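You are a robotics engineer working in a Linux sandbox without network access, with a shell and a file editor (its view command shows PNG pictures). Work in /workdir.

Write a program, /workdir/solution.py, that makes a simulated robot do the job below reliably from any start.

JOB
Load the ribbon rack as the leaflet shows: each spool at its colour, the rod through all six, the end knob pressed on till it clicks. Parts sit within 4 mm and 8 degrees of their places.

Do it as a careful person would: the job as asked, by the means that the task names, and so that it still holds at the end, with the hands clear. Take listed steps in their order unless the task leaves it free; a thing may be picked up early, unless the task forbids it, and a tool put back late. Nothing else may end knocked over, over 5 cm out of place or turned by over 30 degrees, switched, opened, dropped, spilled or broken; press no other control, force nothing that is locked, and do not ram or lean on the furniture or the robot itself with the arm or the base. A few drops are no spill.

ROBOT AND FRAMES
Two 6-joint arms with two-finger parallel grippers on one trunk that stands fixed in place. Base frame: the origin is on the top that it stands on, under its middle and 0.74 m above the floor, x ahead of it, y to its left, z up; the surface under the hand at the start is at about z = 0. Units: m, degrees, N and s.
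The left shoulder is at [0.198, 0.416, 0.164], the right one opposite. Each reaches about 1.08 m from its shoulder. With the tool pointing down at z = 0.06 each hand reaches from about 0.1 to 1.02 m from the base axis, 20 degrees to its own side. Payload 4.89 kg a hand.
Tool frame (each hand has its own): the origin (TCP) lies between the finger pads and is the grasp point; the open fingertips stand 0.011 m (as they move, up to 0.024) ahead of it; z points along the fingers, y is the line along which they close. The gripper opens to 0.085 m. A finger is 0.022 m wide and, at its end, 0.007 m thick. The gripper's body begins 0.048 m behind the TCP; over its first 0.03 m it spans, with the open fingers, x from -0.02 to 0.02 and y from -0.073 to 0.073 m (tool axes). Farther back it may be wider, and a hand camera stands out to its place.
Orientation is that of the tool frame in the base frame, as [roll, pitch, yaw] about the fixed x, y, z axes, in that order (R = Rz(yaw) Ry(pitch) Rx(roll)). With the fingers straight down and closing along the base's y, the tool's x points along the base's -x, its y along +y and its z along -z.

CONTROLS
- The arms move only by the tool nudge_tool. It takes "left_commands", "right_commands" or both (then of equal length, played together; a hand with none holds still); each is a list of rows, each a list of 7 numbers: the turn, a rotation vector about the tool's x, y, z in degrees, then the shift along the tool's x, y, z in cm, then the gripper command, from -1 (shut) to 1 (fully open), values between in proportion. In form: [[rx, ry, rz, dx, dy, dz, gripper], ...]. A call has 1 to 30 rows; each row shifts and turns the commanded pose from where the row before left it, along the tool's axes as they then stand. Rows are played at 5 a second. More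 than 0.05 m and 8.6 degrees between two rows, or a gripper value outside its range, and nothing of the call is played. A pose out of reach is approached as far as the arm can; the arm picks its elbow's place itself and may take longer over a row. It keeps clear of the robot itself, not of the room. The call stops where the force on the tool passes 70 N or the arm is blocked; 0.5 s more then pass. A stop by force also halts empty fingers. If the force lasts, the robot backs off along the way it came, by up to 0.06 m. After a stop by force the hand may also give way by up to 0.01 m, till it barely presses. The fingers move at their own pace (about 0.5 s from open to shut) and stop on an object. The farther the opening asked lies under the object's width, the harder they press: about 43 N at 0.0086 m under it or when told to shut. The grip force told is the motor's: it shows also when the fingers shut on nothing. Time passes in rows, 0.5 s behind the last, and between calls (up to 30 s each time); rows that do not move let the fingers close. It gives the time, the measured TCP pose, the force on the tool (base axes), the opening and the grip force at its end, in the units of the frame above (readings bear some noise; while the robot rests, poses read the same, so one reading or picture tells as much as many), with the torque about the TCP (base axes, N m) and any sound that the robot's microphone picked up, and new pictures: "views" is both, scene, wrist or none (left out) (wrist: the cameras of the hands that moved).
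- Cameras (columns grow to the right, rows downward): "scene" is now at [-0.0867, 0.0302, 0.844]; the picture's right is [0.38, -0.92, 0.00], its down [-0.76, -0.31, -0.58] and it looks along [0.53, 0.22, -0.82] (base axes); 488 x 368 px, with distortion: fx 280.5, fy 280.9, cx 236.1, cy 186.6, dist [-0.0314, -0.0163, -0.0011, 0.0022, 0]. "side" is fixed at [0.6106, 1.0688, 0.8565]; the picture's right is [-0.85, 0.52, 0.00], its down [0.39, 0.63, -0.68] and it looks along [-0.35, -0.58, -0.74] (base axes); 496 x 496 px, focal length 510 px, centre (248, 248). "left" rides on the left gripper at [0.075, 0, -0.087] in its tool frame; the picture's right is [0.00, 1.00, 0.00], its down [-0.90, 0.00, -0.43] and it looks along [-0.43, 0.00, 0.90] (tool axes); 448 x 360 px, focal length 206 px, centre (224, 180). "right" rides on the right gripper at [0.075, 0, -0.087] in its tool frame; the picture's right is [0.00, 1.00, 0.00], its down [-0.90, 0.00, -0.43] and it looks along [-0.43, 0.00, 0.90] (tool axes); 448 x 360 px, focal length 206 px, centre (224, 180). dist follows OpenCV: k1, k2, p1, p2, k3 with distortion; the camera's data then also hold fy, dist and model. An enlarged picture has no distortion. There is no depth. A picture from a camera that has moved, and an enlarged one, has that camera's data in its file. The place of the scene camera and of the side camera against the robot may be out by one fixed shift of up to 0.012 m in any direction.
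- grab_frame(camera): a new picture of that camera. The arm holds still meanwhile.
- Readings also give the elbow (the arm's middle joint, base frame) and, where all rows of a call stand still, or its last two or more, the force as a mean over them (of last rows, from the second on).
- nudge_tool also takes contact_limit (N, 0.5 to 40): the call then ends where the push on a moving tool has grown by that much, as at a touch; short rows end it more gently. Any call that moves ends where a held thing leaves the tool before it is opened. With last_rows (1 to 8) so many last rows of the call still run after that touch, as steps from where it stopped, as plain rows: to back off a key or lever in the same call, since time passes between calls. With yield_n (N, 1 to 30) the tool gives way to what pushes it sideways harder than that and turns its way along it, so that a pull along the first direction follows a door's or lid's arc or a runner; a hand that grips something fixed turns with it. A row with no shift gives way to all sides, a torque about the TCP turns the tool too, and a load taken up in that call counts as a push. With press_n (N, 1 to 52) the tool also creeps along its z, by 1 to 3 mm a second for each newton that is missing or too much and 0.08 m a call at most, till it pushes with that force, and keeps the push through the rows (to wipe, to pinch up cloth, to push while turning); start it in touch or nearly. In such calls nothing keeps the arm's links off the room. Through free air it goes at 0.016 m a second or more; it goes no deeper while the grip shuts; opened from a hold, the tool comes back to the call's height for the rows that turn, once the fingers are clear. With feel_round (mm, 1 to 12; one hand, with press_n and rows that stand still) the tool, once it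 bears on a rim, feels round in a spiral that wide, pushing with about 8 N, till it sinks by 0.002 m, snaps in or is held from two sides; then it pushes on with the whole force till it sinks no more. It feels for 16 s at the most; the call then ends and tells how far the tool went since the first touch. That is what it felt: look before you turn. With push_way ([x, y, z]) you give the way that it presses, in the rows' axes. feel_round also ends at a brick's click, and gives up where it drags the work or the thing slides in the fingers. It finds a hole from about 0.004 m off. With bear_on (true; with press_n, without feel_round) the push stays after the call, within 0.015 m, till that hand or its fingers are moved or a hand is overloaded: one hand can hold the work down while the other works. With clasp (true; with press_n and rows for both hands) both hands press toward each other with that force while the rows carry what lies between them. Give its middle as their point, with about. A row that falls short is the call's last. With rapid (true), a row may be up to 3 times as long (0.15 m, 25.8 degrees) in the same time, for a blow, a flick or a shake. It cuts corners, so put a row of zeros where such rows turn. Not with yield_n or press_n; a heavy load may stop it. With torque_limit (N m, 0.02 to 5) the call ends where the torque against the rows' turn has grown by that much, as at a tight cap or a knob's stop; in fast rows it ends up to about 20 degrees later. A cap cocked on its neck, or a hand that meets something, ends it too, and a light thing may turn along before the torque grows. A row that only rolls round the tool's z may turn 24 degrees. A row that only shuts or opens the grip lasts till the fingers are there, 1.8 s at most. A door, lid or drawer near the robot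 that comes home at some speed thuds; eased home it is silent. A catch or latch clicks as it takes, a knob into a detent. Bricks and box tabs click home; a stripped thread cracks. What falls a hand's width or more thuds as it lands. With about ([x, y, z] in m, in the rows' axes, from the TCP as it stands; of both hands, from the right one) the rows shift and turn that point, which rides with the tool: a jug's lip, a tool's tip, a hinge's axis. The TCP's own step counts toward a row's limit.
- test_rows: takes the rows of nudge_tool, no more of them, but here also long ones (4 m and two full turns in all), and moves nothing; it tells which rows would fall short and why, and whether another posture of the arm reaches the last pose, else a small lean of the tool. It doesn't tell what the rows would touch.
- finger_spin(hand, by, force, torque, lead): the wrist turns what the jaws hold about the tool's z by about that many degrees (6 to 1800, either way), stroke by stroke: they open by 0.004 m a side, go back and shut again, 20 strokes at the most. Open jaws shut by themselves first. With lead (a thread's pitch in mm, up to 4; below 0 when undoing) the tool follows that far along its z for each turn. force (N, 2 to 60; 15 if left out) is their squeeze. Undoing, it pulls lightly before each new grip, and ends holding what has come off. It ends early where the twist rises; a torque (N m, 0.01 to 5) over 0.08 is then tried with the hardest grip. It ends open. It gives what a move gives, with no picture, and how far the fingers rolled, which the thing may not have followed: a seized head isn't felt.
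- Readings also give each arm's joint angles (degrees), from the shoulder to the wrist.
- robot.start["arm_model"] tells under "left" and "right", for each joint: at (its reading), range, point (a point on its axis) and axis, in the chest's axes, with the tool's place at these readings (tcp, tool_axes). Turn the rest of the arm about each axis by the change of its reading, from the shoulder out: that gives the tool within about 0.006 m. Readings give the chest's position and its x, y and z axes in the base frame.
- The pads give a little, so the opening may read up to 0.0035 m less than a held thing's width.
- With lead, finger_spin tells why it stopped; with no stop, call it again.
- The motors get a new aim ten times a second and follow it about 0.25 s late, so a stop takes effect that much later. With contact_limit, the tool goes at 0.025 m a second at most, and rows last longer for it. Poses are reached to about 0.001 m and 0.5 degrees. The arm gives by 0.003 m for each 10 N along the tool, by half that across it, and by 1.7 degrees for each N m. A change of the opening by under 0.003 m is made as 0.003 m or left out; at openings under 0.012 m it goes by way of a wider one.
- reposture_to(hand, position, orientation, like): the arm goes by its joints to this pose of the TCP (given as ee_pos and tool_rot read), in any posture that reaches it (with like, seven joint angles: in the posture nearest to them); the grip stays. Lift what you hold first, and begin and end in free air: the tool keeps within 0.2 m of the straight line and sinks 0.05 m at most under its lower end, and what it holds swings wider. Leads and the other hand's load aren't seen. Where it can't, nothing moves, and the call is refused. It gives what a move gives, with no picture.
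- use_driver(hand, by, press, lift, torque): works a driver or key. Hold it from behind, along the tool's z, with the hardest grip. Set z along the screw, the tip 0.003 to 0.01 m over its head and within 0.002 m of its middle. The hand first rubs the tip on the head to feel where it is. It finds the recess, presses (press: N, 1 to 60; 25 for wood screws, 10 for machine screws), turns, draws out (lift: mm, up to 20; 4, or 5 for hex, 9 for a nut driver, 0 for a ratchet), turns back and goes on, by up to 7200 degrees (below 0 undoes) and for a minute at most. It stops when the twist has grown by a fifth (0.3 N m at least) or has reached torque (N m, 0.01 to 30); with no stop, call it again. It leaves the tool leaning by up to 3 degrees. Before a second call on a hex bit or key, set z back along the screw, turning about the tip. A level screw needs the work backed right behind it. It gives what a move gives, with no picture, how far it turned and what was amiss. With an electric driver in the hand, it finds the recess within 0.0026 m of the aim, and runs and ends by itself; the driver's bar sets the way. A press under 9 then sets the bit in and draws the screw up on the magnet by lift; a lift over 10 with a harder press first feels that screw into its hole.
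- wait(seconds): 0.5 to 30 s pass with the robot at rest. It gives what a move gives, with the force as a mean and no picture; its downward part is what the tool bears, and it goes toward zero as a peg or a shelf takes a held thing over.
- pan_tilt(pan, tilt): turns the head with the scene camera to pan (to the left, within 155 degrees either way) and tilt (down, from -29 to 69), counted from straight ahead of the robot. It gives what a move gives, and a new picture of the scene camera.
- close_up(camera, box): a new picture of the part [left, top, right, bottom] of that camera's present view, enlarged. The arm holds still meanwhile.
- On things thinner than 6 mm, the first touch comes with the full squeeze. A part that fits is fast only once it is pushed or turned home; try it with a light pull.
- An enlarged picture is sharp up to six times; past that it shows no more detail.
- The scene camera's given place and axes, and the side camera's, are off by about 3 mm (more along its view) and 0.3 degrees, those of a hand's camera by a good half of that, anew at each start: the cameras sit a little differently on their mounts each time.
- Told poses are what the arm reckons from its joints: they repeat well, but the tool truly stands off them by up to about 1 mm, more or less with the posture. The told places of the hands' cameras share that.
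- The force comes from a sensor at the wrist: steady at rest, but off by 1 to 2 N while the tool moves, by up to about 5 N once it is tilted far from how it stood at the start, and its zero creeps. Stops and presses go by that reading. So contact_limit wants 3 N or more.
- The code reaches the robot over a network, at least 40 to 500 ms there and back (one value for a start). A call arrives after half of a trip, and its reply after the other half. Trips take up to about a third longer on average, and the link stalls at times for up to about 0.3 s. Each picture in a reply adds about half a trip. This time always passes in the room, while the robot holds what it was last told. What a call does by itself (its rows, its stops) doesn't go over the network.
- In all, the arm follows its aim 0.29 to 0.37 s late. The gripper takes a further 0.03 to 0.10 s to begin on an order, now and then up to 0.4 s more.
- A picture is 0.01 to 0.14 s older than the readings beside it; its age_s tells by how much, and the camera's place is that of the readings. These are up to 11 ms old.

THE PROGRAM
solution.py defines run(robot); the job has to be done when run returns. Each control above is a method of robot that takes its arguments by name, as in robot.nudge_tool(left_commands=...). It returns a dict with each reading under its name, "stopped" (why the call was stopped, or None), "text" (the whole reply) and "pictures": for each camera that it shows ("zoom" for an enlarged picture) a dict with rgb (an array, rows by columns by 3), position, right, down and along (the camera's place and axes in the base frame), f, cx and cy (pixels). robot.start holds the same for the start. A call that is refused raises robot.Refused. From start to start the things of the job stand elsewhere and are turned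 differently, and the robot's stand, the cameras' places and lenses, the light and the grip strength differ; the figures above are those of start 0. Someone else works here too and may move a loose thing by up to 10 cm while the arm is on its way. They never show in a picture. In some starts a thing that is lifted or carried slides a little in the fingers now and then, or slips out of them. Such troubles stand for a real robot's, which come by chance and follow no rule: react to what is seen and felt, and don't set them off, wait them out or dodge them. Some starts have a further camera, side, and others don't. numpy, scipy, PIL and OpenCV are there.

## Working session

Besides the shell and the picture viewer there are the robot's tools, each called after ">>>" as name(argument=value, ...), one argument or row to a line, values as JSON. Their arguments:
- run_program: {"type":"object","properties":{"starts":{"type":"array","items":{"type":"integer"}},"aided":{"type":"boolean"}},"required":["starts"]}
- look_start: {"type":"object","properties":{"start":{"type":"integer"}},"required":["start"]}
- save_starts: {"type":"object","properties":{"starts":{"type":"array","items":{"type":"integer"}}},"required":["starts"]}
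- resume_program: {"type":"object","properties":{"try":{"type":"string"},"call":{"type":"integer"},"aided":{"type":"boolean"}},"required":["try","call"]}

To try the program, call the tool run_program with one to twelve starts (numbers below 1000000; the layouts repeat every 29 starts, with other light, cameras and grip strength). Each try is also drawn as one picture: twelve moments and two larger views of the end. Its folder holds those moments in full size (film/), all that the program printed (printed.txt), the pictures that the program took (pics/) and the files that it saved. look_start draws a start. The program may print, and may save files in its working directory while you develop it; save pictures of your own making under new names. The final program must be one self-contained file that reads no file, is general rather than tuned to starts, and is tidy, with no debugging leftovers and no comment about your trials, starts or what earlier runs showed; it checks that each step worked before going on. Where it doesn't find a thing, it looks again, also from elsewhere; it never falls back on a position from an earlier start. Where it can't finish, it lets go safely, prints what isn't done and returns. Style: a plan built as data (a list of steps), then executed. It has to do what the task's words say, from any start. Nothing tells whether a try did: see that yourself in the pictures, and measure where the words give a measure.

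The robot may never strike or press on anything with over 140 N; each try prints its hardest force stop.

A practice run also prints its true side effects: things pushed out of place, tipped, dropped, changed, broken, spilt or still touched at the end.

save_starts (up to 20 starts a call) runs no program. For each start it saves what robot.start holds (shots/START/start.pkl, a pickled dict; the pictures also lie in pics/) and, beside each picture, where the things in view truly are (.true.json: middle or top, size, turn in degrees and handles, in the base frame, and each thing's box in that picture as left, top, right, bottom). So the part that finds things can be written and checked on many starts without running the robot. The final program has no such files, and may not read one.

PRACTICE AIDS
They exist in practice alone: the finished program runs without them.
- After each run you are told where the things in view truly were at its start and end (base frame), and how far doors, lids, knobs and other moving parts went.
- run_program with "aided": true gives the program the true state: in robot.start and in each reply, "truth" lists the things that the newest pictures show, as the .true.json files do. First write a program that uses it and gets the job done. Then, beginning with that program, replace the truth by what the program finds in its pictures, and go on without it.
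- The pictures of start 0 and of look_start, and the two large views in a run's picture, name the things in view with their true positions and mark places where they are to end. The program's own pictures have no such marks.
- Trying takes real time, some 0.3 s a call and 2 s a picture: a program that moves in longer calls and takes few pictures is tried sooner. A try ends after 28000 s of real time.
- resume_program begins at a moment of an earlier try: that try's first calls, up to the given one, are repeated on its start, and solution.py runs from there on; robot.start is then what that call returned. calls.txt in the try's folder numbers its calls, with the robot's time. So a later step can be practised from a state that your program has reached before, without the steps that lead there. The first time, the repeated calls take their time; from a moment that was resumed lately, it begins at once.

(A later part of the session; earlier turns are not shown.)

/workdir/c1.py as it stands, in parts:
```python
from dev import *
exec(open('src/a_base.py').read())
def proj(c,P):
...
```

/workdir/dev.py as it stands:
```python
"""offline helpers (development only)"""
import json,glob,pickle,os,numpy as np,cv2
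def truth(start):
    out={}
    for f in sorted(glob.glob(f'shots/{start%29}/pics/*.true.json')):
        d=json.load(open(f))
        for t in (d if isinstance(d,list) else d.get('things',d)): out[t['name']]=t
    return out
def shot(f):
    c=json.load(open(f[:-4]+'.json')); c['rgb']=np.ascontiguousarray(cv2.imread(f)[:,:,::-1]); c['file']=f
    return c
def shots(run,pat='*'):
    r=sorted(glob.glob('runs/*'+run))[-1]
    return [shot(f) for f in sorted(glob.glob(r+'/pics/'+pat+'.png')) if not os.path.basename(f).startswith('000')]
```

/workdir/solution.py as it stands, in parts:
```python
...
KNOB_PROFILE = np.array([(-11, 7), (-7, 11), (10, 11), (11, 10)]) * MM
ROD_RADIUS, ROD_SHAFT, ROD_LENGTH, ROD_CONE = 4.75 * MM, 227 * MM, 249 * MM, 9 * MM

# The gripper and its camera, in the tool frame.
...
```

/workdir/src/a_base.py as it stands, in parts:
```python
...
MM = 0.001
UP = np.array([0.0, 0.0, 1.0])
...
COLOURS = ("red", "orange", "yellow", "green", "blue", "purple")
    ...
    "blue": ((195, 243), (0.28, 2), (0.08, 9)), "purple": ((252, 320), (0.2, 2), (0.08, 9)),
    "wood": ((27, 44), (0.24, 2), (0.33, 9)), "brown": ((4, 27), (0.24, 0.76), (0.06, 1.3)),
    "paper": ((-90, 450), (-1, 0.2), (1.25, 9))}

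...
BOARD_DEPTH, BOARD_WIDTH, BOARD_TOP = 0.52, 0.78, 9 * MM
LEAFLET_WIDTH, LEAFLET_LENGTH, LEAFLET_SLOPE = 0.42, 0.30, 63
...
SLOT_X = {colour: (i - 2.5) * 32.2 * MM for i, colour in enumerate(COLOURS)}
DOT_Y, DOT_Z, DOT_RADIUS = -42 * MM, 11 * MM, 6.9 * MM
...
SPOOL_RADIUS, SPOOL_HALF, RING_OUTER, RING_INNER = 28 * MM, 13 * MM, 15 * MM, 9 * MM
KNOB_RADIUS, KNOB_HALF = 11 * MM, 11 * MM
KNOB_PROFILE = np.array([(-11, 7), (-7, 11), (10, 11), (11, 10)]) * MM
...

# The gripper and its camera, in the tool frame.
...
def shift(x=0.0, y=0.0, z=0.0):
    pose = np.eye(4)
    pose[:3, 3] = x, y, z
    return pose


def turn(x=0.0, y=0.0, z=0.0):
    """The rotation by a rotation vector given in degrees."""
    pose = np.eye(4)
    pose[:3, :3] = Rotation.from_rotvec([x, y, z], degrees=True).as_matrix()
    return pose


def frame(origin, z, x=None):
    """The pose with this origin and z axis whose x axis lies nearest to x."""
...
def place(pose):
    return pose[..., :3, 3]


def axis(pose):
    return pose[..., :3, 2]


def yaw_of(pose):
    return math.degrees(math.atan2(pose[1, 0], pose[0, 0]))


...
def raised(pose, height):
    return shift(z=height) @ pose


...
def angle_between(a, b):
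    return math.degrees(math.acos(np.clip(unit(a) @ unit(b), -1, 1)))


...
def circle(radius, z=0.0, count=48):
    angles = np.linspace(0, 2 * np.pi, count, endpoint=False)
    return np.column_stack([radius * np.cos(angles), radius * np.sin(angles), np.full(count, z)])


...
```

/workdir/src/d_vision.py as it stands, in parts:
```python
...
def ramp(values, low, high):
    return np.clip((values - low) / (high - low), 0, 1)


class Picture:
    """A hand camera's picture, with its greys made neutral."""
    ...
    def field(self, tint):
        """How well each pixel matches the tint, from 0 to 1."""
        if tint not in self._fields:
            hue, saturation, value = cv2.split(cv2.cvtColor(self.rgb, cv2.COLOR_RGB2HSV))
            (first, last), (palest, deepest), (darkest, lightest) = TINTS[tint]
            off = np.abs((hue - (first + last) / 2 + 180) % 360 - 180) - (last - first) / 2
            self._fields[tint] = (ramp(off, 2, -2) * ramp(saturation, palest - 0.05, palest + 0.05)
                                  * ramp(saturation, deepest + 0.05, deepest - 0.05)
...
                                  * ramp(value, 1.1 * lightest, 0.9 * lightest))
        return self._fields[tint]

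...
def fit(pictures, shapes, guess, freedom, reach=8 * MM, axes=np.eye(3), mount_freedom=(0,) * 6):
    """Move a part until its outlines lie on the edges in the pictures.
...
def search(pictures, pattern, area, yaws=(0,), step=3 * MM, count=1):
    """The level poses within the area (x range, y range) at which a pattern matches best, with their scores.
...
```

View /workdir/v/a.png

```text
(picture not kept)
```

```bash
cd /workdir && ls src && python3 - <<'EOF'
s=open('src/d_vision.py').read()
s=s.replace('''                                  * ramp(value, 0.7 * darkest, 1.3 * darkest) * ramp(value, 1.1 * lightest, 0.9 * lightest))''','''                                  * ramp(value, 0.8 * darkest, 1.2 * darkest)
                                  * ramp(value, 1.1 * lightest, 0.9 * lightest))''')
open('src/d_vision.py','w').write(s)
s=open('src/a_base.py').read()
s=s.replace('"wood": ((27, 44), (0.22, 2), (0.15, 9))','"wood": ((27, 44), (0.24, 2), (0.33, 9))').replace('"paper": ((-90, 450), (-1, 0.2), (1.15, 9))','"paper": ((-90, 450), (-1, 0.2), (1.25, 9))')
open('src/a_base.py','w').write(s)
EOF
cat > src/e_finders.py <<'EOF'


# ---------------------------------------------------------------- finding the parts

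def line(first, last, count):
    return np.linspace(first, last, count)


def shapes_of(name):
    """The outlines that a part shows to a camera at a point of its frame."""
    def spool(camera):
        body = np.vstack([circle(SPOOL_RADIUS, z) for z in (-SPOOL_HALF, SPOOL_HALF)])
        face = math.copysign(SPOOL_HALF, camera[2])
        rings = [(name, -1, circle(RING_OUTER, face)), (name, 1, circle(RING_INNER, face))]
        return [(name, 1, body)] + (rings if abs(camera[2]) - SPOOL_HALF > 0.25 * np.linalg.norm(camera) else [])

    def knob(camera):
        return [("brown", 1, np.vstack([circle(radius, z) for z, radius in KNOB_PROFILE]))]

    def rod(camera):
        head = np.vstack([circle(radius, z - ROD_SHAFT - KNOB_HALF) for z, radius in KNOB_PROFILE])
        shaft = np.vstack([circle(radius, z, 24) for z, radius in ROD_PROFILE])
        return [("brown", 1, head), ("wood", 1, shaft)]

    def rack(camera):
        return [(colour, 1, circle(DOT_RADIUS, DOT_Z) + [SLOT_X[colour], DOT_Y, 0]) for colour in COLOURS]

    return {"knob": knob, "rod": rod, "rack": rack}.get(name, spool)


def find_board(pictures):
    """The board's pose on the table, told by its wooden trim, or None."""
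    def trim(inset):
        front, side = inset - BOARD_DEPTH / 2, BOARD_WIDTH / 2 - inset
        return np.vstack([line((front, -side, BOARD_TOP), (front, side, BOARD_TOP), 30)]
                         + [line((front, y, BOARD_TOP), (0.05, y, BOARD_TOP), 15) for y in (-side, side)])

    pattern = [("wood", 1, trim(4 * MM)), ("wood", -0.5, trim(0.02)), ("wood", -0.5, trim(-0.012))]
    (pose, score), = search(pictures, pattern, ((0.25, 0.65), (-0.7, 0.7)), np.arange(-12, 12.1, 0.75), 4 * MM)
    return pose if score > 0.3 else None


def find_leaflet(pictures, board):
    """The pose of the middle of the leaflet's front edge, or None."""
    half = LEAFLET_WIDTH / 2
    inside, before = (line((x, -half, BOARD_TOP), (x, half, BOARD_TOP), 40) for x in (6 * MM, -6 * MM))
    beside = np.vstack([line((6 * MM, s * (half + 0.01), BOARD_TOP), (6 * MM, s * (half + 0.06), BOARD_TOP), 5)
                        for s in (-1, 1)])
    x, y, _ = place(board)
    (pose, score), = search(pictures, [("paper", 1, inside), ("paper", -1, before), ("paper", -0.3, beside)],
                            ((x - 0.1, x + 0.2), (y - 0.15, y + 0.15)), yaw_of(board) + np.arange(-9, 9.1, 1.5))
    return pose if score > 0.15 else None


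def find_rack(pictures, area):
    pattern = []
    for colour in COLOURS:
        dot = [SLOT_X[colour], DOT_Y, BOARD_TOP + DOT_Z]
        pattern += [(colour, 1, circle(3 * MM, 0, 3) + dot), (colour, -1, circle(0.014, 0, 4) + dot)]
    (guess, score), = search(pictures, pattern, area, np.arange(-180, 180, 3))
    if score < 2:
        return None
    pose, found, _ = fit(pictures, shapes_of("rack"), raised(guess, BOARD_TOP), (0.01, 0.01, 0, 0, 0, 5), 5 * MM)
    return pose if np.sum(np.greater(found, 0.6)) >= 3 else None


def find_rod(pictures, area):
    height = BOARD_TOP + 0.016
    head = [KNOB_HALF - ROD_LENGTH / 2, 0, height]
    shaft = line((0.035 - ROD_LENGTH / 2, 0, height), (ROD_LENGTH / 2 - 0.012, 0, height), 12)
    beside = np.vstack([shaft + [0, s * 0.03, 0] for s in (-1, 1)])
    pattern = [("brown", 1, circle(6 * MM, 0, 6) + head), ("wood", 1, shaft), ("wood", -0.5, beside)]
    (guess, score), = search(pictures, pattern, area, np.arange(-180, 180, 2))
    if score < 1.1:
        return None
    guess = guess @ shift(ROD_LENGTH / 2, 0, BOARD_TOP + REST_AXIS_Z) @ turn(y=90)
    pose, found, _ = fit(pictures, shapes_of("rod"), guess, (0.01, 0.01, 3 * MM, 0, 0, 3))
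    return pose if max(found) > 0.5 else None


def find_round(name, pictures, area, floor):
    """A spool or the knob, standing on a face or on its side; `floor` gives the height under a point."""
    radius, half, tint = (KNOB_RADIUS, KNOB_HALF, "brown") if name == "knob" else (SPOOL_RADIUS, SPOOL_HALF, name)
    height = BOARD_TOP + 1.5 * half
    pattern = [(tint, 1, circle(0.65 * radius, height, 12)), (tint, -1, circle(1.7 * radius, height, 12))]
    best, best_score = None, 0.6
    for seed, match in search(pictures, pattern, area, count=3):
        if match < 0.25:
            break
        seed = raised(seed, floor(place(seed)))
        lean = 0 if name == "knob" else 8
        guesses = [(seed @ shift(z=half) @ turn(x=180), (0.02, 0.02, lean * 0.3 * MM, lean, lean, 0))]
        guesses += [(seed @ shift(z=radius) @ turn(z=yaw) @ turn(y=90), (0.02, 0.02, 0, 0, 0, 20))
                    for yaw in range(0, 360 if name == "knob" else 180, 45)]
        for guess, freedom in guesses:
            pose, found, _ = fit(pictures, shapes_of(name), guess, freedom, 0.5 * radius)
            score = np.mean(found) + 0.05 * abs(axis(pose)[2])
            if score > best_score:
                best, best_score = pose, score
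            if best_score > 0.93:
                return best
    return best
EOF
python3 - <<'EOF'
s=open('/workdir/src/a_base.py').read()
s=s.replace('''ROD_RADIUS, ROD_SHAFT, ROD_LENGTH, ROD_CONE = 4.75 * MM, 227 * MM, 249 * MM, 9 * MM
''','''ROD_RADIUS, ROD_SHAFT, ROD_LENGTH, REST_AXIS_Z = 4.75 * MM, 227 * MM, 249 * MM, 21 * MM
ROD_PROFILE = np.array([(-227, 4.75), (-9, 4.75), (0, 2)]) * MM
''')
open('/workdir/src/a_base.py','w').write(s)
EOF
cat > c3.py <<'EOF'
from dev import *
import sys,time
for f in ('a_base','d_vision','e_finders'): exec(open(f'src/{f}.py').read())
for s in (0,1,3,7,11,18,22,25):
    T=truth(s); P=[Picture(c,np.eye(4)) for c in shots(f'009_start{s}','*zoom')]
    t=time.time(); B=find_board(P); L=find_leaflet(P,B)
    f=lambda p:None if p is None else (np.round(place(p),3).tolist(),round(yaw_of(p),1))
    lf=T.get('ribbon rack leaflet')
    print('==',s,'board',f(B),'leaf',f(L),lf and (round(lf['centre'][0]-0.0965,3),lf['centre'][1],lf['yaw']+90),round(time.time()-t,1))
    area=((B[0,3]-0.33,L[0,3]),(B[1,3]-0.45,B[1,3]+0.45))
    t=time.time(); R=find_rack(P,area); rk=T['ribbon rack']
    print('  rack',None if R is None else (np.round((place(R@shift(y=-0.0055))-rk['centre'])*1000,1)[:2],round(yaw_of(R)-rk['yaw'],1)),round(time.time()-t,1),end='')
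    t=time.time(); R=find_rod(P,area); rk=T.get('spool rod')
    print('  rod',None if R is None or rk is None else (np.round((place(R@shift(z=-ROD_LENGTH/2))-rk['centre'])*1000,1),np.round(axis(R),3)),round(time.time()-t,1))
    for n in COLOURS+('knob',):
        t=time.time(); R=find_round(n,P,area,lambda p:BOARD_TOP); rk=T.get(n+' ribbon spool' if n!='knob' else 'rod end knob')
        print('    ',n,None if R is None or rk is None else (np.round((place(R)-rk['centre'])*1000,1).tolist(),round(angle_between(axis(R),-UP))),rk and (rk['centre'][0],rk['tilt']),round(time.time()-t,1),end=';')
    print()
EOF
python3 c3.py
```

```text
a_base.py
b_arm.py
c_body.py
d_vision.py
== 0 board ([0.474, 0.344, 0.0], 0.0) leaf ([0.539, 0.338, 0.0], 0.0) None 0.3
  rack (array([ 2.2, -1.4]), 0.4) 0.4  rod (array([ 3.9, -0.9,  0.8]), array([0.022, 1.   , 0.   ])) 0.2
     red None (0.203, 16) 0.3;     orange ([1.8, -0.9, -0.3], 1) (0.399, 0) 0.3;     yellow None (0.197, 13) 0.3;     green ([1.8, -0.8, -0.0], 2) (0.319, 0) 0.0;     blue ([1.7, -1.0, -0.1], 2) (0.4, 0) 0.0;     purple ([1.5, -0.6, -0.9], 2) (0.256, 0) 0.3;     knob ([1.4, -1.2, 0.0], 0) (0.487, 0) 0.3;
== 1 board ([0.462, -0.248, 0.0], 0.8) leaf ([0.527, -0.239, 0.0], 0.8) (0.525, -0.249, 1.0) 0.2
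  rack (array([-4.4, -0.3]), 0.2) 0.4  rod (array([ 1.3, -0. , -0.9]), array([0.006, 1.   , 0.   ])) 0.2
     red None (0.188, 12) 0.3;     orange ([-4.0, -1.6, 2.0], 1) (0.371, 0) 0.3;     yellow None (0.198, 17) 0.3;     green ([-3.5, -1.5, 1.7], 0) (0.212, 0) 0.3;     blue ([-3.6, -1.1, 3.4], 2) (0.383, 0) 0.0;     purple ([-3.0, -1.3, 2.0], 3) (0.204, 0) 0.3;     knob ([-5.6, -1.8, 0.0], 0) (0.463, 0) 0.1;
== 3 board ([0.474, 0.344, 0.0], 0.0) leaf ([0.539, 0.347, 0.0], 0.0) None 0.2
  rack (array([ 0.9, -0.8]), 0.8) 0.4  rod (array([ 4.2, -4.5,  0.5]), array([0.022, 1.   , 0.   ])) 0.2
     red ([-0.7, 0.1, 4.5], 2) (0.22, 0) 0.0;     orange ([1.3, -0.6, 0.4], 1) (0.398, 0) 0.3;     yellow ([0.7, -0.9, 3.3], 0) (0.275, 0) 0.3;     green None (0.203, 16) 0.3;     blue ([1.7, -0.0, -0.0], 2) (0.411, 0) 0.0;     purple ([0.9, -0.4, 0.1], 1) (0.294, 0) 0.0;     knob ([0.8, -0.9, 0.0], 0) (0.437, 0) 0.0;
== 7 board ([0.47, -0.224, 0.0], 0.8) leaf ([0.484, -0.224, 0.0], 0.8) (0.481, -0.225, 0.0) 0.3
  rack (array([ 1. , -1.8]), -0.2) 0.4  rod (array([ 0.7, -1.5, -0.4]), array([-0.008,  1.   ,  0.   ])) 0.2
     red ([0.7, -0.3, 1.0], 1) (0.282, 0) 0.3;     orange ([0.5, -1.1, -1.5], 1) (0.338, 0) 0.0;     yellow None (0.162, 0) 0.2;     green None (0.146, 14) 0.0;     blue ([1.5, -0.8, -1.6], 1) (0.329, 0) 0.4;     purple None (0.195, 0) 0.3;     knob ([1.9, 0.9, 0.0], 0) (0.411, 0) 0.3;
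== 11 board ([0.478, 0.34, 0.0], -0.8) leaf ([0.54, 0.349, 0.0], -0.8) (0.534, 0.34, 0.0) 0.2
  rack (array([1.6, 0.8]), -0.0) 0.4  rod (array([ 5.2,  1. , -1.9]), array([0.026, 1.   , 0.   ])) 0.2
     red None (0.202, 15) 0.3;     orange ([2.7, 1.4, -1.7], 1) (0.363, 0) 0.3;     yellow ([2.1, 0.9, -3.6], 2) (0.231, 0) 0.4;     green ([2.9, 0.9, -0.3], 2) (0.292, 0) 0.0;     blue ([2.4, 0.7, -0.3], 1) (0.409, 0) 0.0;     purple ([3.0, 0.2, 0.7], 14) (0.206, 17) 0.3;     knob ([1.9, 1.3, 0.0], 0) (0.449, 0) 0.0;
== 18 board ([0.474, 0.348, 0.0], 3.0) leaf ([0.476, 0.351, 0.0], 3.0) (0.473, 0.349, 3.0) 0.2
  rack (array([-1.2,  2.4]), -0.2) 0.3  rod (array([ 4.9,  1.9, -1.3]), array([-0.007,  1.   ,  0.   ])) 0.2
     red ([0.2, -0.6, -5.1], 1) (0.208, 0) 0.0;     orange ([-1.1, 1.5, 0.5], 2) (0.372, 0) 0.3;     yellow ([0.4, -0.8, -4.0], 2) (0.21, 0) 0.3;     green ([-1.2, 1.1, -0.2], 2) (0.217, 0) 0.0;     blue ([-1.4, 2.1, -0.2], 3) (0.33, 0) 0.0;     purple ([-0.9, 1.2, 0.0], 3) (0.226, 0) 0.3;     knob ([-3.0, 0.8, 0.0], 0) (0.383, 0) 0.1;
== 22 board ([0.47, 0.344, 0.0], 0.8) leaf ([0.538, 0.335, 0.0], 0.8) None 0.2
  rack (array([-2.3,  0.6]), 0.5) 0.4  rod (array([ 2.5, -1.8, -0.2]), array([0.027, 1.   , 0.   ])) 0.2
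     red ([-0.9, -0.8, -1.5], 1) (0.292, 0) 0.0;     orange ([-2.9, 2.8, 2.9], 2) (0.382, 0) 0.0;     yellow ([-2.2, 0.7, 1.8], 2) (0.322, 0) 0.4;     green None (0.202, 15) 0.3;     blue ([-2.9, 2.7, 1.7], 12) (0.402, 15) 0.0;     purple ([-3.6, 2.4, 2.3], 1) (0.249, 0) 0.3;     knob ([-1.9, 2.5, 0.0], 0) (0.489, 0) 0.0;
== 25 board ([0.466, -0.26, 0.0], -0.8) leaf ([0.534, -0.254, 0.0], -0.8) None 0.2
  rack (array([2.3, 0.4]), 0.4) 0.4  rod (array([ 6.3,  0.3, -0.7]), array([0.045, 0.999, 0.   ])) 0.2
     red ([2.5, 0.0, -0.6], 1) (0.221, 0) 0.3;     orange ([1.4, 0.5, 1.8], 1) (0.349, 0) 0.3;     yellow ([2.0, 0.7, -0.7], 1) (0.202, 0) 0.3;     green ([1.2, 0.2, 1.0], 3) (0.311, 0) 0.0;     blue ([0.4, 1.2, 0.6], 14) (0.419, 14) 0.1;     purple None (0.196, 14) 0.3;     knob ([1.3, 1.0, 0.0], 0) (0.445, 0) 0.3;
```

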